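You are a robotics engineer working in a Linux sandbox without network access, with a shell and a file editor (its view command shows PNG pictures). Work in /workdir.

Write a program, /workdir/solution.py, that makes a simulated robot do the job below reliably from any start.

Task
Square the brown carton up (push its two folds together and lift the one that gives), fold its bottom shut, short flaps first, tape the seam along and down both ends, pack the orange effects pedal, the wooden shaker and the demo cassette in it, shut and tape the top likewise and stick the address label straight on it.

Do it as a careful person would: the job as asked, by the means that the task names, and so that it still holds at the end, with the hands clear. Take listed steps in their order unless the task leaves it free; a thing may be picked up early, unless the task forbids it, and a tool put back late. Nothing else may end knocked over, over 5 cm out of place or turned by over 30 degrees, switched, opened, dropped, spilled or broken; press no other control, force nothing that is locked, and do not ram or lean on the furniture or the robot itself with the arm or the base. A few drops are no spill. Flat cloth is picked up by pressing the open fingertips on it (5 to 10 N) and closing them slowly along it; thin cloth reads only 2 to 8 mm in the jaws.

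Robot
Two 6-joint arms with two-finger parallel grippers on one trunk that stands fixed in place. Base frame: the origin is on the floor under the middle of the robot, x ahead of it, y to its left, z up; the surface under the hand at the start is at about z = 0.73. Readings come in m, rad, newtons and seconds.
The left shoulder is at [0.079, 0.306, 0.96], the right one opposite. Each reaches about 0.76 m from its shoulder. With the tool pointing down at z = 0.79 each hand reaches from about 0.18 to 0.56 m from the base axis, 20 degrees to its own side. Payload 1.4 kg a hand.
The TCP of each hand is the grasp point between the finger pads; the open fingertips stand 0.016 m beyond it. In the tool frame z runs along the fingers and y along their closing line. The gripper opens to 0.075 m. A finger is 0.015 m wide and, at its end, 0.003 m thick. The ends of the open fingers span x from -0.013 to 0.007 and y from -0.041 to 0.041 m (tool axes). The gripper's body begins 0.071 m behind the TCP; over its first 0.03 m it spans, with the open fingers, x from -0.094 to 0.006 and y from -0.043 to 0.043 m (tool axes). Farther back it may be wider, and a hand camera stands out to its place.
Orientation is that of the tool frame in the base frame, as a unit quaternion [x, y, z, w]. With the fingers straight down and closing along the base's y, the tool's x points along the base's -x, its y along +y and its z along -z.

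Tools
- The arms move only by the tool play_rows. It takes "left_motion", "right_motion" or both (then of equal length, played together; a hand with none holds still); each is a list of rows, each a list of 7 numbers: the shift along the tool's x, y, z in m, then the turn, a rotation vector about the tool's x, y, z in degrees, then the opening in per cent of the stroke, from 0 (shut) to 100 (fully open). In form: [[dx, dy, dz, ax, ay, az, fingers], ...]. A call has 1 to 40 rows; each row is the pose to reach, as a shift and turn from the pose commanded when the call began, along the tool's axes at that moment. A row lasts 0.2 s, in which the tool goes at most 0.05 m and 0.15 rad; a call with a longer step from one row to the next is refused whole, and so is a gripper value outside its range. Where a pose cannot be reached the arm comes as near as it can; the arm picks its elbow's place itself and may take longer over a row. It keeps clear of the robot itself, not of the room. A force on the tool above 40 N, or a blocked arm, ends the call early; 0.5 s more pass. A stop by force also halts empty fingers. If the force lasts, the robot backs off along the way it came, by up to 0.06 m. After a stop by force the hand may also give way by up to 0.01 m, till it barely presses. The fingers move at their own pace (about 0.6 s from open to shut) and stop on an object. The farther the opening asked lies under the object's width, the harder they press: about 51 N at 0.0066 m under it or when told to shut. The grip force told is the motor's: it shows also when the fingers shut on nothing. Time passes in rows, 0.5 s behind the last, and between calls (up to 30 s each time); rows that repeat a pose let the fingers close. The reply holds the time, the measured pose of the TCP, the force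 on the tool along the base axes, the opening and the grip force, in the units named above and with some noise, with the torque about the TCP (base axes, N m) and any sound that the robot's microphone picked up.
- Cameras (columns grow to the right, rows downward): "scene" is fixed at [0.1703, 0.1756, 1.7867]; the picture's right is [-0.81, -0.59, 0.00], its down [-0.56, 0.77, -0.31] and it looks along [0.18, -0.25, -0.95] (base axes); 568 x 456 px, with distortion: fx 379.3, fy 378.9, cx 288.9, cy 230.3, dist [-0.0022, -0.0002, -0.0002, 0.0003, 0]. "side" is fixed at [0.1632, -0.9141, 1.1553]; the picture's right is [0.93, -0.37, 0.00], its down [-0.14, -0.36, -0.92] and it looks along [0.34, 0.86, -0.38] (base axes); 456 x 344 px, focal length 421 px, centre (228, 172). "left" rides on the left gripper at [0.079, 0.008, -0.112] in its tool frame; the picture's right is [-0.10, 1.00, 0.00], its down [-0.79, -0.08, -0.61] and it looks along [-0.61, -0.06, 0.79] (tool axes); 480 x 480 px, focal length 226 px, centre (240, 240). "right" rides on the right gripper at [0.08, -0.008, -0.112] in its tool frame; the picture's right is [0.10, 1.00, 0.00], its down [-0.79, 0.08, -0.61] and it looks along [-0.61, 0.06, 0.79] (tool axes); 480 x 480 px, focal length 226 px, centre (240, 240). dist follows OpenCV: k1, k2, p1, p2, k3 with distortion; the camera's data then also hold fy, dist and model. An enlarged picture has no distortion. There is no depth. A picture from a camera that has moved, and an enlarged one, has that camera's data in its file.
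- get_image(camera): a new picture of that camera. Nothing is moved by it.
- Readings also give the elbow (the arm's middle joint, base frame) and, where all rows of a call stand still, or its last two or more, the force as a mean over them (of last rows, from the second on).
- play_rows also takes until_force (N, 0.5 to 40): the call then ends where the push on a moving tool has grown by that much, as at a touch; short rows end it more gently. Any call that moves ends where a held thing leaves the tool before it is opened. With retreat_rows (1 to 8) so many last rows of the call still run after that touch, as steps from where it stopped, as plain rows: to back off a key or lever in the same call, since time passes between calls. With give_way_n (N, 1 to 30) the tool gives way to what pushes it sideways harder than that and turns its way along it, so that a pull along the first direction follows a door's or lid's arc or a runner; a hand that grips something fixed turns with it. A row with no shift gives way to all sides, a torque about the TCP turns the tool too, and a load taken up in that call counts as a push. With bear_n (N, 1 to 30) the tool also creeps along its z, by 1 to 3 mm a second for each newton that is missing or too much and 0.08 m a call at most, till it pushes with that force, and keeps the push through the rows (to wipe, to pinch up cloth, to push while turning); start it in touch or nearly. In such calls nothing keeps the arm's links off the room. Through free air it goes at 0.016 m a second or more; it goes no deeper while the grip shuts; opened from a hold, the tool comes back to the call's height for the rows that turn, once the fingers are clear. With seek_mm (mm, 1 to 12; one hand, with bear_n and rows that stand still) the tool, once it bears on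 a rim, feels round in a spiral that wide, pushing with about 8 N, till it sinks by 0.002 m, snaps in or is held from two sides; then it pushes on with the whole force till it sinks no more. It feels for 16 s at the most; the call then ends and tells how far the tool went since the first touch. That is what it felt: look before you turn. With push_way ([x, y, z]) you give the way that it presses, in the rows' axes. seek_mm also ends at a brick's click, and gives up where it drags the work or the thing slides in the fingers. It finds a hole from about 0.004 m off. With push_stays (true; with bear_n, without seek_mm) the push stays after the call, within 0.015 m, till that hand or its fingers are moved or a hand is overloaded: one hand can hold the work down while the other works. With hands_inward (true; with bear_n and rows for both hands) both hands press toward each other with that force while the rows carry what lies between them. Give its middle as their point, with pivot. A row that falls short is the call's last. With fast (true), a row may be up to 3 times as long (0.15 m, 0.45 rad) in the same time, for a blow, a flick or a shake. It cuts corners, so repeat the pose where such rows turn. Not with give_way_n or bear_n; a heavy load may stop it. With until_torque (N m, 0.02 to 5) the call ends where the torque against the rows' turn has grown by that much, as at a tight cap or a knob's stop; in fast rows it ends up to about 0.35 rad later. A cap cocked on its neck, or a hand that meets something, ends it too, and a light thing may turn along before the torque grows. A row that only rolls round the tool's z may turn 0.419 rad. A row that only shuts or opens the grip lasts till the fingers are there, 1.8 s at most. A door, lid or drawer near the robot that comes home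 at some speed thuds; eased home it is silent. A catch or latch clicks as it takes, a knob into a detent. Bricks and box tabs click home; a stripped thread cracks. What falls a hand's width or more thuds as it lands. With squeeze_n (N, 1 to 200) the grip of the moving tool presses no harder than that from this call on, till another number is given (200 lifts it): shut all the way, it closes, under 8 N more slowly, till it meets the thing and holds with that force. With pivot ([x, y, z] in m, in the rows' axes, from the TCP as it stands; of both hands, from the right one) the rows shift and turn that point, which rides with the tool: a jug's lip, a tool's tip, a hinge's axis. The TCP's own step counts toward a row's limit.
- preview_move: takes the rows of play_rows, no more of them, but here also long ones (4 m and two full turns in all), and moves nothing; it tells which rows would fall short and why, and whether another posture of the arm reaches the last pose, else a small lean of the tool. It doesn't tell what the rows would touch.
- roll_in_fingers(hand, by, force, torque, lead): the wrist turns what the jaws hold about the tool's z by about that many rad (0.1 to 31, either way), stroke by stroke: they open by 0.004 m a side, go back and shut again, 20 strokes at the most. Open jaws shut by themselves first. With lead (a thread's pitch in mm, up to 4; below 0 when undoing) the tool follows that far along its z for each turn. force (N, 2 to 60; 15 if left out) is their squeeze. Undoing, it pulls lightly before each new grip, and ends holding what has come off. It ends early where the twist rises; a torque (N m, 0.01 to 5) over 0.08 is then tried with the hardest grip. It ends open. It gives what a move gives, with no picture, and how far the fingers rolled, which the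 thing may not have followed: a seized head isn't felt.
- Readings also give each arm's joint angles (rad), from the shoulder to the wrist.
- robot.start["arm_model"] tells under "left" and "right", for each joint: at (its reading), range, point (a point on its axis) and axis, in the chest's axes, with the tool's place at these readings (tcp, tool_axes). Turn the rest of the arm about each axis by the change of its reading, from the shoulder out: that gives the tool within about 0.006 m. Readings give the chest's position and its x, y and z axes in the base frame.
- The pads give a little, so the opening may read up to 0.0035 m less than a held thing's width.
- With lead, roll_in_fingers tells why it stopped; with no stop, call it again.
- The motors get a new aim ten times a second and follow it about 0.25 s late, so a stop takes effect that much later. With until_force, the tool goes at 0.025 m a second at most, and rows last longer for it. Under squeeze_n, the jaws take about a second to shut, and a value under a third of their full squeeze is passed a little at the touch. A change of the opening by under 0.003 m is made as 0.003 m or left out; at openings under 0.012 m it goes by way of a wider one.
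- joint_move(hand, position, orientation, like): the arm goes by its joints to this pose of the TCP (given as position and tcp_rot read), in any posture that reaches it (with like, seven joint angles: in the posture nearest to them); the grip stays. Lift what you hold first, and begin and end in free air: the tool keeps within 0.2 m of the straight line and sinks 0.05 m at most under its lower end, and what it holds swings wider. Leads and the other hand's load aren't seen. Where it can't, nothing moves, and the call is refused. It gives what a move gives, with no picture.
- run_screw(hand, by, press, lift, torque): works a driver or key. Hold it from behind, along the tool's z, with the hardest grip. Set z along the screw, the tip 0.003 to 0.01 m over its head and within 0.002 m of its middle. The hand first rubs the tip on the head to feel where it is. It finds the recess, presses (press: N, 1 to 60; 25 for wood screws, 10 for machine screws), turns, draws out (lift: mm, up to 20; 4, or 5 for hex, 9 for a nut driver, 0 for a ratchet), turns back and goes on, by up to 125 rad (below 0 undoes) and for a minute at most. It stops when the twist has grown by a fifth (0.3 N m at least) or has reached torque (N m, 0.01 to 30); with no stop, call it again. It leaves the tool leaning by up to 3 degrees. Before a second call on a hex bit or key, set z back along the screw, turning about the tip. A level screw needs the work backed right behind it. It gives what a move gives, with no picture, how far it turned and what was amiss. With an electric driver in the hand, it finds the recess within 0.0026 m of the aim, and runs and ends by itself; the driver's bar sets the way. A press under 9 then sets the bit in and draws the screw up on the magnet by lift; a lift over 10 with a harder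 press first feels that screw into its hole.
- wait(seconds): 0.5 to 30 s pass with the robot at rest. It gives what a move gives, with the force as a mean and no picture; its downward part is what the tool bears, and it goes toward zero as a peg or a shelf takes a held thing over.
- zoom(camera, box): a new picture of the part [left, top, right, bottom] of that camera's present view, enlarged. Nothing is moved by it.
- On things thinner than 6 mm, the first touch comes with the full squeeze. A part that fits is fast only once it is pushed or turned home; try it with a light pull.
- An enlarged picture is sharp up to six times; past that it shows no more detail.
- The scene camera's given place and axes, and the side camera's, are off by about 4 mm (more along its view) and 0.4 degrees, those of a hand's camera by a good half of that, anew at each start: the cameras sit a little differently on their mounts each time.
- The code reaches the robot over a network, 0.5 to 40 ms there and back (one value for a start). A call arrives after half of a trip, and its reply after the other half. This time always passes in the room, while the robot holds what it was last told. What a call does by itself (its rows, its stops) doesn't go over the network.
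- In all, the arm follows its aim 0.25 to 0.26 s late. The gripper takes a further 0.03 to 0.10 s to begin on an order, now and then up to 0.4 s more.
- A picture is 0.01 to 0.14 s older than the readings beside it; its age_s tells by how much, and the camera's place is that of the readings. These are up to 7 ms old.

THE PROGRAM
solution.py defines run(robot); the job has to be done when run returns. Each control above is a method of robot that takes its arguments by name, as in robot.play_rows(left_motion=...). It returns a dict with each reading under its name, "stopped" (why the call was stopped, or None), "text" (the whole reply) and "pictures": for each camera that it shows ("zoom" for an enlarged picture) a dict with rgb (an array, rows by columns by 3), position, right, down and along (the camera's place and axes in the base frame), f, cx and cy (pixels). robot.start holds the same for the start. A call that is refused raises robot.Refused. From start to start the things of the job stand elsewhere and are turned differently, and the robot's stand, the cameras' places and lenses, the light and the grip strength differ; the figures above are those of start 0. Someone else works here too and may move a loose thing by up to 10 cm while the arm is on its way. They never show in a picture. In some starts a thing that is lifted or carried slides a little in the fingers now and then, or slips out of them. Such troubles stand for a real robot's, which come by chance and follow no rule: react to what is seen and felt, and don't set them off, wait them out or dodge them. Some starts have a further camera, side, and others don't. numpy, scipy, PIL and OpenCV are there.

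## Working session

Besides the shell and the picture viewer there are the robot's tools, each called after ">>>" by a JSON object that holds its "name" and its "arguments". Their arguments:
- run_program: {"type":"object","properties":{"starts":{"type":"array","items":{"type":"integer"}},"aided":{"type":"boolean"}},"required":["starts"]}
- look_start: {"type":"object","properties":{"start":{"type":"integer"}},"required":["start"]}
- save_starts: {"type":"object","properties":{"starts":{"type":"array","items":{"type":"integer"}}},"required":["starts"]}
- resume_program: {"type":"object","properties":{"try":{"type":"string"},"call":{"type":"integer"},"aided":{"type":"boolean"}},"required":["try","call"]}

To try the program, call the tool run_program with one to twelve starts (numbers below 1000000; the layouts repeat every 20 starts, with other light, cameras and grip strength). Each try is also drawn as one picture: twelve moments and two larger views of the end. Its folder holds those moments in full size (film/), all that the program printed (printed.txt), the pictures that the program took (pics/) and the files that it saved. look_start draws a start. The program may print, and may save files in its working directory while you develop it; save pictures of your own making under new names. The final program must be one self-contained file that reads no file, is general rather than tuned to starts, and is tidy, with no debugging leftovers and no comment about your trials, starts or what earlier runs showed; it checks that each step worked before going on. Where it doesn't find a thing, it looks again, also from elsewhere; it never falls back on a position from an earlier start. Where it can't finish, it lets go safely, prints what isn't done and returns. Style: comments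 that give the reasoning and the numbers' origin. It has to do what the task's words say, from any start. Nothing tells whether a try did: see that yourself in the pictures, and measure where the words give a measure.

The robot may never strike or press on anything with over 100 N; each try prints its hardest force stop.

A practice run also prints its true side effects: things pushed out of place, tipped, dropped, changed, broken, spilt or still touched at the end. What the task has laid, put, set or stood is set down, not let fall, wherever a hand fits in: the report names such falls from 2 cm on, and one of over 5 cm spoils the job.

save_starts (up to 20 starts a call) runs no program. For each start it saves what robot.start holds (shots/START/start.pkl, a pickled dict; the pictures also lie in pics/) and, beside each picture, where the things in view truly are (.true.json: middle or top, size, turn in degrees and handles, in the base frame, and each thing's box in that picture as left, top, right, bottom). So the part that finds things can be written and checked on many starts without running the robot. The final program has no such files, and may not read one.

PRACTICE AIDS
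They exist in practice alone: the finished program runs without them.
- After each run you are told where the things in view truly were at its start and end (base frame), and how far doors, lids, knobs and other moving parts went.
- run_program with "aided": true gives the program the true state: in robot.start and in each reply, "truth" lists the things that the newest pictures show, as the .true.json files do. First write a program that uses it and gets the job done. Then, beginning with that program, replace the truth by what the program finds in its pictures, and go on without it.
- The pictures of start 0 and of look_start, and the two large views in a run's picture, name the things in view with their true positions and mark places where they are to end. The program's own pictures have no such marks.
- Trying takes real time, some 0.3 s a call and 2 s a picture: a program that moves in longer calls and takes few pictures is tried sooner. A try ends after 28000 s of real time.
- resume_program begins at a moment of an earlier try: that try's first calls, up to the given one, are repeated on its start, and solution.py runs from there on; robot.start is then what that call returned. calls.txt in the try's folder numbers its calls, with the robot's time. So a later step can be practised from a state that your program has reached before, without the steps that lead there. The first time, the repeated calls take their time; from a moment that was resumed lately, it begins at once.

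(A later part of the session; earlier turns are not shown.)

```bash
cd /workdir; cat src/d_sight.py src/e_sizes.py src/f_look.py
```

```text
from c_space import *

# Colours as (log R/G, log B/G) less those of the green bench top, which takes out each camera's cast.
TINTS = {"bench": (0, 0), "grey": (0.2, 0.12), "card": (0.41, -0.18), "wood": (0.54, -0.33), "tape": (0.66, -0.76),
         "orange": (0.87, -1.25), "red": (1.25, -0.03), "blue": (-0.5, 0.28), "yellow": (0.33, -0.58)}
COLD = ("bench", "grey", "blue")


def log_colour(rgb):
    logs = np.log(cv2.GaussianBlur(rgb.astype(np.float32), (0, 0), 0.8) + 4)
    return logs[..., [0, 2]] - logs[..., 1:2], logs[..., 1]


def bench_tint(rgb):
    """The bench's colour in a picture of bench and card: where both of them are frequent."""
    tint = log_colour(rgb)[0].reshape(-1, 2)
    bins = np.arange(-0.5, 0.11, 0.01)
    counts = [ndimage.gaussian_filter(np.histogram2d(*(tint - TINTS[name]).T, bins=[bins, bins])[0], 2)
              for name in ("bench", "card")]
    return bins[list(np.unravel_index((counts[0] * counts[1]).argmax(), counts[0].shape))] + 0.005


def silhouette(view, hulls, scale=1):
    """The picture's mask of a union of convex bodies."""
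    mask = np.zeros((scale * view.size[::-1]).astype(int), np.uint8)
    pixels = np.clip(((view.pixel(np.concatenate(hulls)) + 0.5) * scale - 0.5) * 16, -1e5, 1e5).round().astype(np.int32)
    first = 0
    for hull in hulls:
        cv2.fillConvexPoly(mask, cv2.convexHull(pixels[first:first + len(hull)]), 1, shift=4)
        first += len(hull)
    return mask


def robot_hulls(arm, q, opening):
    """An arm as convex bodies with 4 mm to spare: two fingers, the gripper's parts, the links."""
    own = hand_balls(opening)
    balls, finger = arm_balls(arm, q, own), np.arange(48)
    parts = [finger[own[finger, 1] < 0], finger[own[finger, 1] > 0], np.r_[48:60], np.r_[60:63], np.r_[63:68],
             np.r_[68:75], np.r_[68, 75, 76], np.r_[62, 74, 77, 78]]
    rays = unit(np.vstack([CUBE, np.eye(3), -np.eye(3)]))
    return [(balls[part, None, :3] + (1.1 * balls[part, None, 3:] + 0.004) * rays).reshape(-1, 3) for part in parts]


class Picture:
    """A view with its colours sorted out. `hidden` marks what the robot itself covers."""

    def __init__(self, view, bench, hidden):
        self.view, self.hidden = view, hidden > 0
        tint, self.light = log_colour(view.rgb)
        self.far = {name: np.linalg.norm(tint - bench - colour, axis=-1) for name, colour in TINTS.items()}
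        bench = self.light[self.far["bench"] < 0.1]
        self.light -= np.median(bench if len(bench) else self.light)
        # Under a grey level of 12 the colour is noise; from 30 on it is sound.
        # What is grey and darker than the bench may be a part of the robot, and so tells nothing.
        murky = (self.far["grey"] < 0.17) & (self.light < -0.3)
        self.trust = np.clip((view.rgb[..., 1] - 12.0) / 18, 0, 1) * ~self.hidden * ~murky

    def evidence(self, *names):
        """From 1 where a pixel has one of these colours to -1 where it has another; 0 where it can't be told."""
        if names == ("white",):
            # Paper is 0.45 to 0.8 lighter than the bench in log terms; other grey things here are darker than it.
            return np.minimum(self.evidence("grey"), np.clip((self.light - 0.1) * 5, -1, 1)) * ~self.hidden
        own = np.min([self.far[name] for name in names], 0)
        other = np.min([far for name, far in self.far.items() if name not in names], 0)
        evidence = np.clip(2 * (other - own) / (other + own), -1, 1) * self.trust
        if names[0] not in COLD:
            # Shade and sheen turn one warm colour into another, so those speak only weakly against each other.
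            evidence[(evidence < 0) & (other < np.min([self.far[name] for name in COLD], 0))] *= 0.15
        return evidence.astype(np.float32)


def covered(view, evidence, hulls):
    return float(np.vdot(evidence, silhouette(view, hulls).astype(np.float32)))


def best_fit(score, start, steps, rounds=3):
    """The parameters near `start` with the highest score; `steps` are their likely errors."""
    x, steps = np.array(start, float), np.array(steps, float)
    for size in 0.35 ** np.arange(rounds):
        simplex = np.vstack([0 * x, np.eye(len(x))]) - 1 / (len(x) + 1)
        simplex[0] = 0
        found = optimize.minimize(lambda d: -score(x + d * steps * size), 0 * x, method="Nelder-Mead",
                                  options=dict(initial_simplex=simplex, xatol=0.06, fatol=1e9, maxfev=60 * len(x)))
        x = x + found.x * steps * size
    return x


def agreement(view, evidence, hulls):
    """How well a shape matches, from 0 to 1: it has the colour inside its outline and lacks it just outside.

    A shape with less than half of its outline in sight matches the less for it.
    """
    inside = silhouette(view, hulls)
    width = int(np.clip(np.sqrt(inside.sum()) / 15, 1, 8))
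    near, far = (cv2.dilate(inside, np.ones((2 * k + 1,) * 2, np.uint8)) for k in (1, 1 + width))
    inner, outer = evidence[inside > 0], evidence[far > near]
    whole = cv2.convexHull(view.pixel(np.concatenate(hulls)).astype(np.float32))
    share = np.count_nonzero(outer) / (cv2.arcLength(whole, True) * width + 1)
    within, without = (np.maximum(part, 0).sum() / (np.abs(part).sum() + 1) for part in (inner, outer))
    return float(within - without) * min(1.0, share / 0.5)


def blobs(mask, least):
    """The pixels (column, row) of each patch of at least so many, the largest first."""
    count, labels, stats, _ = cv2.connectedComponentsWithStats(mask.astype(np.uint8))
    order = sorted(range(1, count), key=lambda i: -stats[i, cv2.CC_STAT_AREA])
    return [np.argwhere(labels == i)[:, ::-1] for i in order if stats[i, cv2.CC_STAT_AREA] >= least]
from d_sight import *

# The carton, measured on pictures of it: half the distance between its walls' mid-planes, the card's thickness.
LONG, SHORT, CARD = 0.1067, 0.0767, 0.0033
# Half the height of the walls: to the hinges of the long flaps, and to those of the short ones. The flaps' length.
RIM, LOW_RIM, FLAP = 0.051, 0.047, 0.0755

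# The flat carton in the frame of its lowest wall (x from fold to fold, y toward its top flaps): four walls with flaps.
FLAT = [span(xs, (-half, half), zs).corners()
        for (x0, x1), rim, inset, zs in (((-0.105, 0.105), RIM, 0.002, (0, 0.0033)),
                                         ((0.105, 0.255), LOW_RIM, 0.004, (0.001, 0.0065)),
                                         ((-0.105, 0.045), LOW_RIM, 0.004, (0.0045, 0.009)),
                                         ((0.045, 0.255), RIM, 0.002, (0.009, 0.0123)))
        for xs, half in (((x0, x1), rim), ((x0 + inset, x1 - inset), rim + FLAP))]
from e_sizes import *

EDGES = [(i, j) for i in range(8) for j in range(i) if np.abs(CUBE[i] - CUBE[j]).sum() == 2]


def sample(image, pixels):
    return ndimage.map_coordinates(image, pixels.T[::-1], order=1, mode="nearest")


def outline(view, boxes):
    """Points, 6 mm apart, on those edges of the boxes that make up their outline in this view."""
    points = np.vstack([np.linspace(box[i], box[j], int(np.linalg.norm(box[i] - box[j]) / 0.006) + 2)[1:-1]
                        for box in boxes for i, j in EDGES])
    pixels = view.pixel(points)
    seen = ((pixels > 3) & (pixels < view.size - 4)).all(1)
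    inside = cv2.erode(silhouette(view, boxes, 2), np.ones((3, 3), np.uint8))
    column, row = (2 * pixels[seen] + 0.5).round().astype(int).T
    return points[seen][inside[row, column] == 0]


def border_map(picture):
    """Each pixel's signed distance from the border between card and bench, and where that means something."""
    card, bench = (ndimage.binary_opening(picture.evidence(name) > 0) for name in ("card", "bench"))
    distance = ndimage.distance_transform_edt(~card) - ndimage.distance_transform_edt(~bench)
    known = ndimage.binary_erosion(ndimage.binary_closing(card | bench, iterations=2), iterations=3)
    return cv2.GaussianBlur(distance, (0, 0), 0.8), known.astype(float)


class Looker(Mover):
    """A body with eyes: takes pictures, gets out of their way and calibrates itself."""

    def __init__(self, robot):
        super().__init__(robot)
        self.lens = {camera: robot.start["pictures"][camera] for camera in self.mounts}
        self.first = {h: self.joints(h) for h in HANDS}
        self.tints = {}

    def expected(self, camera):
        """The view that a camera has just now (with an old picture in it)."""
        view = View(self.lens[camera], self.mounts[camera])
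        if camera in HANDS:
            view.pose = self.pose(camera) * self.mounts[camera] * CAMERA[camera]
        return view

    def shoot(self, camera, points=None):
        """A camera's picture as it comes; with `points`, of the part that holds them, enlarged."""
        if points is None:
            return self.call("get_image", camera=camera)["pictures"][camera]
        view = self.expected(camera)
        pixels = np.clip(view.pixel(points), 20, view.size - 20)
        box = np.r_[pixels.min(0) - 20, pixels.max(0) + 20]
        return self.call("zoom", camera=camera, box=box.tolist())["pictures"]["zoom"]

    def develop(self, camera, data):
        """A picture that was taken with the arms where they are now, ready for use."""
        view = self.view(camera, data)
        hulls = [block.corners() for block in self.trunk[:1]]
        for h in HANDS:
            parts = robot_hulls(self.arm[h], self.joints(h), self.width(h))
            hulls += parts[:3] if h == camera else parts
        ahead = [hull[(hull - view.pose.p) @ view.pose.R[:, 2] > 0.01] for hull in hulls]
        if camera not in self.tints:
            self.tints[camera] = bench_tint(view.rgb)
        return Picture(view, self.tints[camera], silhouette(view, [hull for hull in ahead if len(hull)]))

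    def look(self, camera="scene", points=None):
        return self.develop(camera, self.shoot(camera, points))

    def sight_lines(self, points):
        """The scene camera's lines of sight to these points, as an obstacle."""
        eye = self.expected("scene").pose.p
        along = np.arange(0, 0.62, 0.03)[:, None, None]
        return Cloud("view", sized((points + along * unit(eye - points)).reshape(-1, 3), 0.01))

    def park(self, hand, obstacles, points=None):
        """Draw a hand back beside its shoulder, where it hides the least of `points` from the scene camera."""
        arm, side = self.arm[hand], 1 if hand == "left" else -1
        poses = Pose.stack([by_tip(arm.base + r * heading(side * azimuth) + rise * UP,
                                   sin(lean) * heading(side * azimuth) - cos(lean) * UP, -heading(side * (azimuth + roll)))
                            for r, lean in ((0.17, 20), (0.22, 25), (0.27, 45), (0.33, 60)) for rise in (0.02, 0.07)
                            for azimuth in (0, 20, 40, 60, 80) for roll in (-45, 0, 45)])
        q = arm.solve(poses)[0]
        score = np.minimum(self.ease(hand, poses, list(obstacles) + [self.other(hand)]), 0.8)
        score -= 0.03 * np.linalg.norm(q - self.joints(hand), axis=1)
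        if points is not None:
            score += 10 * np.minimum(clearance(arm_balls(arm, q, self.carried(hand)), [self.sight_lines(points)]), 0.02)
        self.travel(hand, poses[int(score.argmax())], obstacles)

    def clear_view(self, points, obstacles, hands=HANDS):
        """Park the hands that stand between the scene camera and these points."""
        for h in hands:
            if clearance(arm_balls(self.arm[h], self.joints(h), self.carried(h)), [self.sight_lines(points)]) < 0.01:
                self.park(h, obstacles, points)

    def showing(self, hand, point, obstacles):
        """Poses that show a point to the hand's camera, and their ease."""
        axes = orientations(80)
        camera = Pose(R=axes) * CAMERA[hand]
        # The fingers cover the lower part of the picture, so the point goes a little above its middle.
        line = unit(camera.R[..., 2] - 0.3 * camera.R[..., 1])
        poses = Pose(np.vstack([point - far * line - camera.p for far in (0.25, 0.33)]), np.vstack([axes, axes]))
        poses = poses[np.tile(camera.R[:, 2, 2], 2) < -0.5]
        return poses, self.ease(hand, poses, list(obstacles) + [self.other(hand)], (), 0.0)

    def viewpoints(self, hand, point, obstacles, count):
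        """Some of those poses, with the joints' angles as unlike as can be."""
        poses, ease = self.showing(hand, point, obstacles)
        poses = poses[ease >= min(0.6, np.sort(ease)[-count])]
        q = self.arm[hand].solve(poses)[0]
        chosen = [0]
        for _ in range(count):
            unlike = np.linalg.norm((q[:, None] - q[chosen]) * vec(2, 1, 1, 1, 1, 0.7), axis=-1).min(1)
            chosen.append(int(unlike.argmax()))
        return [poses[i] for i in sorted(chosen[1:], key=lambda i: q[i, 5])]

    def calibrate(self, place, shots):
        """Find the errors of both arms and the three cameras from (camera, joints, picture) of the flat carton.

        The flat carton is a target of known size that lies on the bench, roughly at `place` (x, y, degrees).
        Returns its exact place and the share of its outline that then fits within 1.5 pixels.
        """
        # Likely errors: six joint zeros and the base's shift and turn for each arm, each camera's mount, the carton.
        arm_mean = np.r_[vec(0, 0.6, 0, 0, 0, 0) * DEG, 0, 0, 0, 0, -0.9 * DEG, 0]
        arm_spread = np.r_[vec(0.5, 0.4, 0.4, 2.2, 2, 3) * DEG, [0.012] * 3, [0.3 * DEG] * 3]
        mean = np.r_[arm_mean, arm_mean, np.zeros(18), place]
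        spread = np.r_[arm_spread, arm_spread, np.tile([0.0025] * 3 + [0.25 * DEG] * 3, 2),
                       0.004, 0.004, 0.008, [0.4 * DEG] * 3, 0.03, 0.03, 3]
        angles = {h: np.array([self.first[h]] + [q for camera, q, _ in shots if camera == h]) for h in HANDS}
        told = {h: self.read[h].chain(angles[h])[0] for h in HANDS}
        maps = [border_map(picture) for _, _, picture in shots]

        def apply(x):
            """Take these errors as true; returns the carton's frame and the tools' errors at the start."""
            p = mean + spread * x
            self.mounts["scene"] = slight(p[36:42], np.array(self.lens["scene"]["position"]))
            corrections, off = {"scene": itertools.repeat(self.mounts["scene"])}, []
            for k, h in enumerate(HANDS):
                self.arm[h] = self.read[h].corrected(p[12 * k:12 * k + 12])
                self.mounts[h] = slight(p[24 + 6 * k:30 + 6 * k], CAMERA[h].p)
                true = self.arm[h].chain(angles[h])[0]
                moved = true * self.mounts[h] * told[h].inv()
                corrections[h] = iter([moved[i] for i in range(1, len(moved.p))])
                off.append(true.p[0] - told[h].p[0])
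            for camera, _, picture in shots:
                picture.view.pose = next(corrections[camera]) * picture.view.given
            return flat_pose(*p[42:]), np.concatenate(off)

        def misses(x):
            frame, off = apply(x)
            gaps = [sample(distance, picture.view.pixel(frame(points)))
                    for (_, _, picture), (distance, _), points in zip(shots, maps, outlines)]
            return np.concatenate(gaps), off

        def residuals(x):
            gaps, off = misses(x)
            # Far misses count little. Neighbouring points err alike, so about ten of them make one measurement.
            # The robot's readings are true within 2 mm in the pose that it starts in.
            return np.r_[np.sign(gaps) * np.sqrt(np.log1p((gaps / scale) ** 2) / 3), x, off / 0.002]

        x = np.zeros(len(mean))
        for scale in (16, 8, 4, 2, 1, 1):
            frame = apply(x)[0]
            outlines = []
            for (_, _, picture), (_, known) in zip(shots, maps):
                points = outline(picture.view, [frame(box) for box in FLAT])
                outlines.append(frame.inv()(points[sample(known, picture.view.pixel(points)) > 0.9]))
            x = optimize.least_squares(residuals, x, diff_step=None, max_nfev=8, ftol=1e-3).x
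        return (mean + spread * x)[42:], float(np.mean(np.abs(misses(x)[0]) < 1.5))
```

```bash
cd /workdir; cat src/g_things.py src/h_survey.py
```

```text
from f_look import *


def disc(x, y, radius, z0, z1):
    rim = vec(x, y, 0) + radius * heading(np.arange(0, 360, 15))
    return np.vstack([rim + z0 * UP, rim + z1 * UP])


def upright(length, width, height):
    return span((-length / 2, length / 2), (-width / 2, width / 2), (0, height))


def place_of(frame):
    return np.r_[frame.p[:2], bearing(frame.R[:, 0])]


class Thing:
    """A rigid thing, known by its colours and its shape. Its frame has z up and lies on the bench.

    The first colour is its own mark; the others are further ones, or what its edges blur into.
    `hulls` are the convex parts that have these colours, `blocks` all that it fills.
    """

    def __init__(self, name, colours, hulls, blocks):
        self.name, self.colours, self.hulls, self.blocks = name, colours, hulls, blocks
        self.frame = self.home = None  # where it is (None in a hand or in the carton), and where it was first seen

    def shape(self, frame=None):
        return [(frame or self.frame)(hull) for hull in self.hulls]

    def solid(self, frame=None):
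        return [block.within(frame or self.frame, self.name) for block in self.blocks]

    def middle(self):
        return np.vstack(self.shape()).mean(0)

    def evidence(self, picture, ignore):
        """Evidence of the thing's colours, with its print and knobs filled in and the `ignore` hulls left out."""
        evidence = picture.evidence(*self.colours)
        if ignore:
            evidence = evidence * (silhouette(picture.view, ignore) == 0)
        inside = ndimage.binary_fill_holes(evidence > 0) & (picture.evidence("bench") <= 0)
        return np.where(inside, np.abs(evidence), evidence)

    def fit(self, pictures, guess, ignore=(), steps=(0.012, 0.012, 10), rounds=3):
        """The best place near `guess` (x, y, degrees), and how well it matches in the best picture."""
        maps = [self.evidence(picture, ignore) for picture in pictures]

        def score(place):
            shape = self.shape(flat_pose(*place))
            return sum(covered(picture.view, evidence, shape) for picture, evidence in zip(pictures, maps))

        place = best_fit(score, guess, steps, rounds)
        shape = self.shape(flat_pose(*place))
        return place, max(agreement(picture.view, evidence, shape) for picture, evidence in zip(pictures, maps))

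    def candidates(self, picture, allowed, ignore=()):
        """(place, match) wherever the picture may show the thing, the best first; allowed(point) limits the search."""
        view, evidence, found = picture.view, self.evidence(picture, ignore), []
        middle, mark = np.vstack(self.hulls).mean(0), picture.evidence(self.colours[0]) > 0

        def merit(fit):
            shape = self.shape(flat_pose(*fit[0]))
            on_another = any(cv2.pointPolygonTest(cv2.convexHull(np.float32(hull[:, :2])), part.mean(0)[:2].tolist(), False) > 0
                             for hull in ignore for part in shape)
            return fit[1] + 2 * covered(view, evidence, shape) / (silhouette(view, shape).sum() + 1) - 0.5 * on_another

        for pixels in blobs(ndimage.binary_opening(evidence > 0), 12)[:25]:
            point = view.hit(pixels.mean(0), BENCH + middle[2])
            if not allowed(point) or mark[pixels[:, 1], pixels[:, 0]].mean() < 0.08:
                continue
            # A patch may be the whole thing or its first part alone.
            for centre in np.unique([middle, self.hulls[0].mean(0)], axis=0):
                places = [np.r_[(point - turn(UP, angle) @ centre)[:2], angle] for angle in range(0, 360, 20)]
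                shapes = [self.shape(flat_pose(*place)) for place in places]
                if 0.2 < len(pixels) / (silhouette(view, shapes[0]).sum() + 1) < 4:
                    scores = np.array([covered(view, evidence, shape) for shape in shapes])
                    peaks = np.flatnonzero(scores == ndimage.maximum_filter1d(scores, 5, mode="wrap"))
                    found += [self.fit([picture], places[k], ignore, rounds=2) for k in peaks[np.argsort(-scores[peaks])[:2]]]
        return sorted((fit for fit in found if fit[1] > 0.5), key=merit, reverse=True)

    def hints(self, picture, allowed, ignore=()):
        """Points where a coarse picture has specks of the thing's own colour, the largest first."""
        mark = (picture.evidence(self.colours[0]) > 0) & (self.evidence(picture, ignore) != 0)
        points = [picture.view.hit(pixels.mean(0), BENCH + 0.03) for pixels in blobs(ndimage.binary_dilation(mark, iterations=2), 30)]
        return [point for point in points if allowed(point)]


class Flap:
    """A flap of the standing carton: the middle of its hinge, its wall's outward normal, the hinge's direction."""

    def __init__(self, hinge, out):
        self.hinge, self.out, self.along = hinge, out, np.cross(UP, out)

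    def direction(self, angle):
        """From the hinge to the free edge, with the flap folded inward by this angle."""
        return np.multiply.outer(cos(angle), UP) - np.multiply.outer(sin(angle), self.out)

    def normal(self, angle):
        return self.direction(angle - 90)

    def point(self, angle, radius, off=0.0):
        return self.hinge + radius * self.direction(angle) + off * self.normal(angle)


class Carton(Thing):
    """The carton: flat, lying on a long wall with its open end toward the robot, or standing with that end up.

    Its frame has x along the long walls, to the right. It lies under the lower wall's middle, or the standing
    carton's. The sides are 0 and 1 (short; left and right) and 2 and 3 (long; lower or near, and upper or far).
    """

    def __init__(self):
        super().__init__("carton", ("card",), FLAT, [])
        # The angle between the walls; those of the flaps at the end being worked on, and how many of them have been
        # folded; whether the other end is shut.
        self.reshape(stance="flat", shear=88.0, flaps=np.zeros(4), folded=0, sealed=False)

    def depth(self):
        """From the middle of the walls to the end that isn't being worked on."""
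        return RIM + (CARD / 2 if self.sealed else FLAP)

    def panels(self, shear=None, flaps=None):
        """In the carton's frame: the four walls, the four flaps, and those of the other end."""
        shear, flaps = self.shear if shear is None else shear, self.flaps if flaps is None else flaps
        across, tube = heading(shear), Pose(self.depth() * UP)
        if self.stance != "standing":
            tube = Pose((SHORT * across[0], 0, SHORT * across[1] + CARD / 2), turn(vec(1, 0, 0), 90))
        sides = [(s * vec(LONG, 0, 0), s * across, SHORT, LOW_RIM, 0.071) for s in (-1, 1)]
        sides += [(s * SHORT * across, -s * vec(1, 0, 0), LONG, RIM, 0.103) for s in (-1, 1)]
        walls, ends = [], ([], [])
        for (middle, along, half, rim, flap_half), angle in zip(sides, flaps):
            out = np.cross(along, UP)
            walls.append(Block("wall", tube * Pose(middle, np.column_stack([out, along, UP])), (CARD, 2 * half, 2 * rim)))
            for end, way, bend in zip(ends, (UP, -UP), (angle, 90.0 * self.sealed)):
                line = way * cos(bend) - out * sin(bend)
                frame = Pose(middle + rim * way + FLAP / 2 * line, np.column_stack([np.cross(along, line), along, line]))
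                end.append(Block("flap", tube * frame, (CARD, 2 * flap_half, FLAP)))
        return walls + ends[0] + ends[1]

    def reshape(self, **state):
        self.__dict__.update(state)
        self.hulls = FLAT if self.stance == "flat" else [panel.corners() for panel in self.panels()]
        points = np.vstack(self.hulls)
        self.blocks = [span(*np.column_stack([points.min(0), points.max(0)]))]

    def parts(self, which=range(8), **state):
        """Some of the panels, in the base frame."""
        panels = self.panels(**state)
        return [panels[k].within(self.frame) for k in which]

    def top(self):
        """The standing carton's height with its flaps shut."""
        return self.depth() + RIM + CARD / 2

    def body(self):
        return upright(2 * LONG + CARD, 2 * SHORT + CARD, self.top()).within(self.frame, "carton")

    def flap(self, side, frame=None):
        wall = self.panels()[side].within(frame or self.frame)
        return Flap(wall.frame(0, 0, wall.half[2]), wall.frame.R[:, 0])

    def track(self, picture, ignore):
        """Fit place and shear to a picture, near where they were; returns how well that matches."""
        if self.stance == "flat":
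            place, match = self.fit([picture], place_of(self.frame), ignore)
        else:
            evidence = self.evidence(picture, ignore)

            def shape(x, flaps=None):
                return [flat_pose(*x[:3])(panel.corners()) for panel in self.panels(x[3], flaps)]

            x = best_fit(lambda x: covered(picture.view, evidence, shape(x)), np.r_[place_of(self.frame), self.shear],
                         (0.02, 0.02, 8, 8 * (not self.sealed)), 4)
            place, match = x[:3], agreement(picture.view, evidence, shape(x))
            flaps = self.flaps
            if match < 0.93 and self.stance == "standing" and 0 < flaps.sum() < 360:
                # A flap may not stand as its fold should have left it.
                bent = np.flatnonzero(flaps)

                def angles(values):
                    return np.bincount(bent, np.clip(values, 1, 90), 4)

                flaps = angles(best_fit(lambda values: covered(picture.view, evidence, shape(x, angles(values))), flaps[bent], 25 + 0 * bent))
                match = agreement(picture.view, evidence, shape(x, flaps))
            if match > 0.8:
                self.reshape(shear=x[3], flaps=flaps)
        if match > 0.8:
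            self.frame = flat_pose(*place)
        return match

    def guesses(self, picture, stances, allowed, ignore):
        """(match, a carton) for each of these stances on each large patch of card in a picture."""
        view, evidence = picture.view, self.evidence(picture, ignore)
        patches = [pixels for pixels in blobs(ndimage.binary_opening(evidence > 0, iterations=2), 2000)
                   if allowed(view.hit(pixels.mean(0), BENCH + 0.08))]
        for pixels, stance in itertools.product(patches[:2], stances):
            other = copy.copy(self)
            other.reshape(stance=stance, shear=85.0)
            corners = np.vstack(other.hulls)
            # An open tube shows only thin walls, which fit nothing but their very place; its outline leads there.
            outline = cv2.fillConvexPoly(np.full_like(evidence, -1), cv2.convexHull(pixels.astype(np.int32)), 1)

            def score(place):
                return covered(view, outline, [flat_pose(*place)(corners)])

            point = view.hit(cv2.convexHull(pixels.astype(np.int32))[:, 0].mean(0), BENCH + corners[:, 2].mean())
            places = [np.r_[(point - turn(UP, angle) @ corners.mean(0))[:2], angle] for angle in range(-165, 0, 15)]
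            other.frame = flat_pose(*best_fit(score, max(places, key=score), (0.03, 0.03, 10), 2))
            yield other.track(picture, ignore), other


def the_things():
    """The things of the job, with their sizes as measured on pictures. The long side of each is its x."""
    pedal = Thing("effects pedal", ("orange", "tape", "yellow"), [upright(0.092, 0.039, 0.031).corners()], [upright(0.092, 0.04, 0.039)])
    bar = np.array([(x, 0.0185 * cos(a), 0.018 + 0.0185 * sin(a)) for x in (-0.05, 0.05) for a in range(0, 360, 15)])
    bar[:, 1:] = np.clip((bar[:, 1:] - (0, 0.018)) * 1.13, -0.018, 0.018) + (0, 0.018)  # a square with round corners
    shaker = Thing("shaker", ("wood", "card"), [bar], [upright(0.1, 0.036, 0.036)])
    box = upright(0.109, 0.017, 0.07)
    cassette = Thing("cassette", ("blue", "yellow"), [box.corners()], [box])
    # The tape gun lies on its side, its handle toward -x and its roller at the far end.
    handle = span((-0.153, -0.023), (-0.029, -0.005), (0.013, 0.045))
    gun = Thing("tape gun", ("red", "tape", "orange"), [disc(0.036, 0.009, 0.054, 0.005, 0.053), handle.corners()],
                [handle, span((-0.018, 0.09), (-0.045, 0.063), (0, 0.058)), span((0.09, 0.155), (-0.065, -0.005), (0, 0.058))])
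    # The label lies on its feeder, 75 mm high, and stands out 23 mm over the front (toward -x).
    sheet = span((-0.057, 0.057), (-0.038, 0.038), (0.0745, 0.0755))
    label = Thing("label", ("white",), [sheet.corners()], [span((-0.034, 0.086), (-0.06, 0.06), (0, 0.075)), sheet])
    return {thing.name: thing for thing in (Carton(), pedal, cassette, gun, label, shaker)}


class Ground:
    """The bench seen from above on a 5 mm grid: its extent, and what else stands on it."""

    STEP = 0.005

    def __init__(self, picture, known):
        xs, ys = np.meshgrid(np.arange(0, 1, self.STEP), np.arange(-0.9, 0.7, self.STEP), indexing="ij")
        self.points = np.stack([xs, ys, 0 * xs + BENCH], -1)
        pixels = picture.view.pixel(self.points).astype(np.float32)

        def from_above(mask):
            return cv2.remap(mask.astype(np.uint8), pixels[..., 0], pixels[..., 1], cv2.INTER_NEAREST) > 0

        green = ndimage.binary_opening(from_above(picture.evidence("bench") > 0), iterations=2)
        seen = ndimage.binary_erosion(from_above(~picture.hidden), iterations=4)
        # The bench is a rectangle. Its corners may be out of sight, so it is laid along the edge that shows best.
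        hull = cv2.convexHull(np.vstack(blobs(green, 400)).astype(np.int32))[:, 0]
        border = ndimage.binary_dilation(green, iterations=2) & seen
        shown = [np.sum(border & (cv2.line(np.zeros(green.shape), a.tolist(), b.tolist(), 1) > 0)) for a, b in zip(hull, np.roll(hull, -1, 0))]
        corners = self.at(hull)
        axes = turn(UP, bearing((np.roll(corners, -1, 0) - corners)[np.argmax(shown)]))[:2, :2]
        (x0, y0), (x1, y1) = (corners @ axes).min(0), (corners @ axes).max(0)
        self.rim = vec((x0, y0), (x1, y0), (x1, y1), (x0, y1)) @ axes.T
        mine = cv2.dilate(silhouette(picture.view, known), np.ones((7, 7), np.uint8)) if known else np.zeros_like(picture.hidden)
        unknown = ~green & seen & from_above(mine == 0) & (self.depth(self.points) > 0.01)
        white = ndimage.binary_closing(from_above(picture.evidence("white") > 0) & unknown, iterations=3)
        self.blocks = [self.sign(self.at(patch)) for patch in blobs(ndimage.binary_opening(white, iterations=2), 500)]
        unknown &= ~ndimage.binary_fill_holes(white) & (self.depth(self.points) > 0.05)  # the robot's head may overlap the edge
        for patch in blobs(ndimage.binary_opening(unknown), 20):
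            (x, y), size, angle = cv2.minAreaRect(self.at(patch))
            if len(patch) < 6000 and not any(block.distance(vec(x, y, BENCH)) < 0.1 for block in self.blocks if block.name == "sign"):
                # The parts of other jobs are low: none of those within reach is over 6 cm.
                self.blocks.append(upright(size[0] + self.STEP, size[1] + self.STEP, 0.06).within(flat_pose(x, y, angle), "part"))

    def at(self, patch):
        return self.points[patch[:, 1], patch[:, 0], :2].astype(np.float32)

    @staticmethod
    def sign(points):
        """An instruction sheet that stands on its longest edge facing the robot: 0.3 m high, leaning back 30 degrees."""
        rim = cv2.approxPolyDP(cv2.convexHull(points), 0.012, True)[:, 0].astype(float)
        sides = np.roll(rim, -1, 0) - rim
        k = int(np.argmax(-sides[:, 1]))
        frame = flat_pose(*(rim[k] + sides[k] / 2), bearing(sides[k]) + 90)
        width = np.linalg.norm(sides[k]) / 2 + 0.01
        return span((0, 0.15), (-width, width), (-0.05, 0.31)).within(frame * Pose(R=turn(vec(0, 1, 0), 30)), "sign")

    def depth(self, points):
        """How far points lie inside the bench's rim."""
        sides = unit(np.roll(self.rim, -1, 0) - self.rim)
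        inward = np.stack([-sides[:, 1], sides[:, 0]], -1)
        return (points[..., :2] @ inward.T - dot(self.rim, inward)).min(-1)
from g_things import *

BENCH_TOP = span((0.0, 1.2), (-1.0, 1.0), (BENCH - 0.3, BENCH), "bench")
# Before the things are known, the arms keep above all that may lie on the bench.
UNKNOWN = span((0.0, 1.2), (-1.0, 1.0), (BENCH - 0.3, BENCH + 0.09), "low things")
# The part of the bench on which the job's things may lie.
WORK_AREA = np.array([(x, y, BENCH) for x in np.linspace(0.25, 0.65, 6) for y in np.linspace(-0.55, 0.25, 11)])


def around(point, radius):
    return point + radius * heading(np.arange(0, 360, 45))


class Surveyor(Looker):
    """A robot that finds the job's things and keeps track of them."""

    def __init__(self, robot):
        super().__init__(robot)
        self.things = the_things()
        self.carton = self.things["carton"]
        self.ground = Ground(self.develop("scene", self.lens["scene"]), [])

    def on_bench(self, *but):
        return [thing for thing in self.things.values() if thing.frame is not None and thing not in but]

    def obstacles(self, *but):
        """All that the arms must keep off, but for the things named."""
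        return [BENCH_TOP] + self.ground.blocks + [block for thing in self.on_bench(*but) for block in thing.solid()]

    def face(self, hand, point, normal):
        """Show a point to the hand's camera, as nearly from along `normal` as there is room for."""
        poses, ease = self.showing(hand, point, self.obstacles())
        way = np.linalg.norm(self.arm[hand].solve(poses)[0] - self.joints(hand), axis=1)
        score = np.minimum(4 * ease, 2) + 2 * unit((poses * CAMERA[hand]).p - point) @ normal - 0.1 * way
        self.move({hand: [0.0]})
        self.travel(hand, poses[int(score.argmax())], self.obstacles())
        self.wait()

    def possible(self, point):
        """Whether one of the job's things can be at this point: on the bench, within reach, not in a sign."""
        signs = [block for block in self.ground.blocks if block.name == "sign"]
        reach = min(np.linalg.norm(point - arm.base) for arm in self.arm.values())
        return self.ground.depth(point) > -0.02 and reach < 0.78 and point[1] < 0.35 and clearance(sized(point, 0)[None], signs) > 0

    def search(self, thing, obstacles):
        """Find a thing with the scene camera: where it was, where its colour shows, and then all over the bench."""
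        others = [hull for other in self.on_bench(thing) for hull in other.shape()]
        radius = 0.07 + np.ptp(np.vstack(thing.hulls), axis=0).max() / 2

        def spots():
            if thing.frame is not None:
                self.clear_view(np.vstack(thing.shape()), obstacles)
                yield thing.middle()
            self.clear_view(WORK_AREA, obstacles)
            yield from thing.hints(self.look(), self.possible, others)[:10]
            yield from (vec(x, y, BENCH) for x in (0.22, 0.37, 0.52, 0.67) for y in np.arange(-0.55, 0.3, 0.16))

        for spot in spots():
            found = thing.candidates(self.look("scene", around(spot, radius)), self.possible, others)
            if found:
                close = self.look("scene", np.vstack(thing.shape(flat_pose(*found[0][0]))))
                place, match = thing.fit([close], found[0][0], others, (0.005, 0.005, 4))
                if match > 0.65:
                    thing.frame = flat_pose(*place)
                    # With a whole part of it outside the picture, a thing might be turned any way.
                    view = self.expected("scene")
                    pixels = view.pixel(np.array([hull.mean(0) for hull in thing.shape()]))
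                    return thing is self.carton or ((pixels > 0) & (pixels < view.size)).all()
        return False

    def search_by_hand(self, thing, obstacles):
        """Look for a thing with the hands' cameras, which see behind what hides it from the scene camera."""
        others = [hull for other in self.on_bench(thing) for hull in other.shape()]
        spots = [] if thing.frame is None else [thing.middle()]
        for spot in spots + [vec(0.4, y, BENCH) for y in (-0.15, 0.1, -0.4)]:
            hand = HANDS[int(spot[1] < -0.05)]
            for pose in self.viewpoints(hand, spot, obstacles + [UNKNOWN], 3):
                self.travel(hand, pose, obstacles + [UNKNOWN])
                self.wait()
                picture = self.look(hand)
                found = thing.candidates(picture, self.possible, others)
                if found and found[0][1] > 0.6:
                    thing.frame = flat_pose(*thing.fit([picture], found[0][0], others, (0.005, 0.005, 4))[0])
                    return True
            self.park(hand, obstacles + [UNKNOWN])
        return False

    def find(self, thing, obstacles=None):
        obstacles = self.obstacles() if obstacles is None else obstacles
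        if not (self.search(thing, obstacles) or self.search_by_hand(thing, obstacles)):
            raise Failed(f"the {thing.name} is not to be seen")
        # Carton and label look the same when turned half round; the one lies with x to the right, the other with x ahead.
        if thing is self.carton and thing.frame.R[1, 0] > 0 or thing.name == "label" and thing.frame.R[0, 0] < 0:
            thing.frame = thing.frame.turned(UP, 180, thing.middle())

    def track(self, *stances):
        """Look where the carton has got to. If it isn't as expected, it may also be in one of these other stances."""
        carton = self.carton
        others = [hull for other in self.on_bench(carton) for hull in other.shape()]

        def close_look():
            self.clear_view(np.vstack([np.vstack(carton.shape())[::3], carton.middle()]), self.obstacles())
            points = np.vstack([around(corner, 0.04) for corner in carton.solid()[0].corners()])
            return carton.track(self.look("scene", points), others)

        if close_look() > 0.93:
            return
        self.clear_view(WORK_AREA, self.obstacles())
        wide = self.look("scene", around(carton.middle(), 0.38))
        guesses = [(carton.track(wide, others), carton), *carton.guesses(wide, (carton.stance,) + stances, self.possible, others)]
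        carton.__dict__.update(max(guesses, key=lambda guess: guess[0])[1].__dict__)
        if close_look() < 0.82:
            raise Failed("the carton does not lie or stand as it should")

    def survey(self):
        """Calibrate arms and cameras on the flat carton, then find everything."""
        flat = self.carton
        for h in HANDS:
            self.park(h, [UNKNOWN] + self.ground.blocks, WORK_AREA)
        self.move({h: [0.0] for h in HANDS})
        self.ground = Ground(self.look(), [])
        rough = [UNKNOWN] + self.ground.blocks
        for _ in range(3):
            self.find(flat, rough)
            before, shots = flat.frame, []
            for h in HANDS:
                for pose in self.viewpoints(h, flat.middle(), rough, 6):
                    self.travel(h, pose, rough)
                    self.wait()
                    shots.append((h, self.joints(h), self.look(h)))
                self.park(h, rough, WORK_AREA)
            self.find(flat, rough)
            if before.gap(flat.frame)[0] > 0.004:
                continue  # someone has moved it in between
            shots.append(("scene", None, self.look("scene", np.vstack(flat.shape()))))
            told = {h: self.read[h].chain(self.arm[h].solve(self.cmd[h])[0])[0] for h in HANDS}
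            place, share = self.calibrate(place_of(flat.frame), shots)
            self.cmd = {h: self.correction(h, self.read[h].solve(told[h])[0]) * told[h] for h in HANDS}
            if share > 0.5:
                break
        else:
            raise Failed("the cameras could not be calibrated")
        flat.frame = flat_pose(*place)
        for thing in list(self.things.values())[1:]:
            self.find(thing, rough)
            thing.home = thing.frame
        self.clear_view(WORK_AREA, rough)
        self.ground = Ground(self.look(), [np.vstack([block.corners() for block in thing.solid()]) for thing in self.on_bench()])
```

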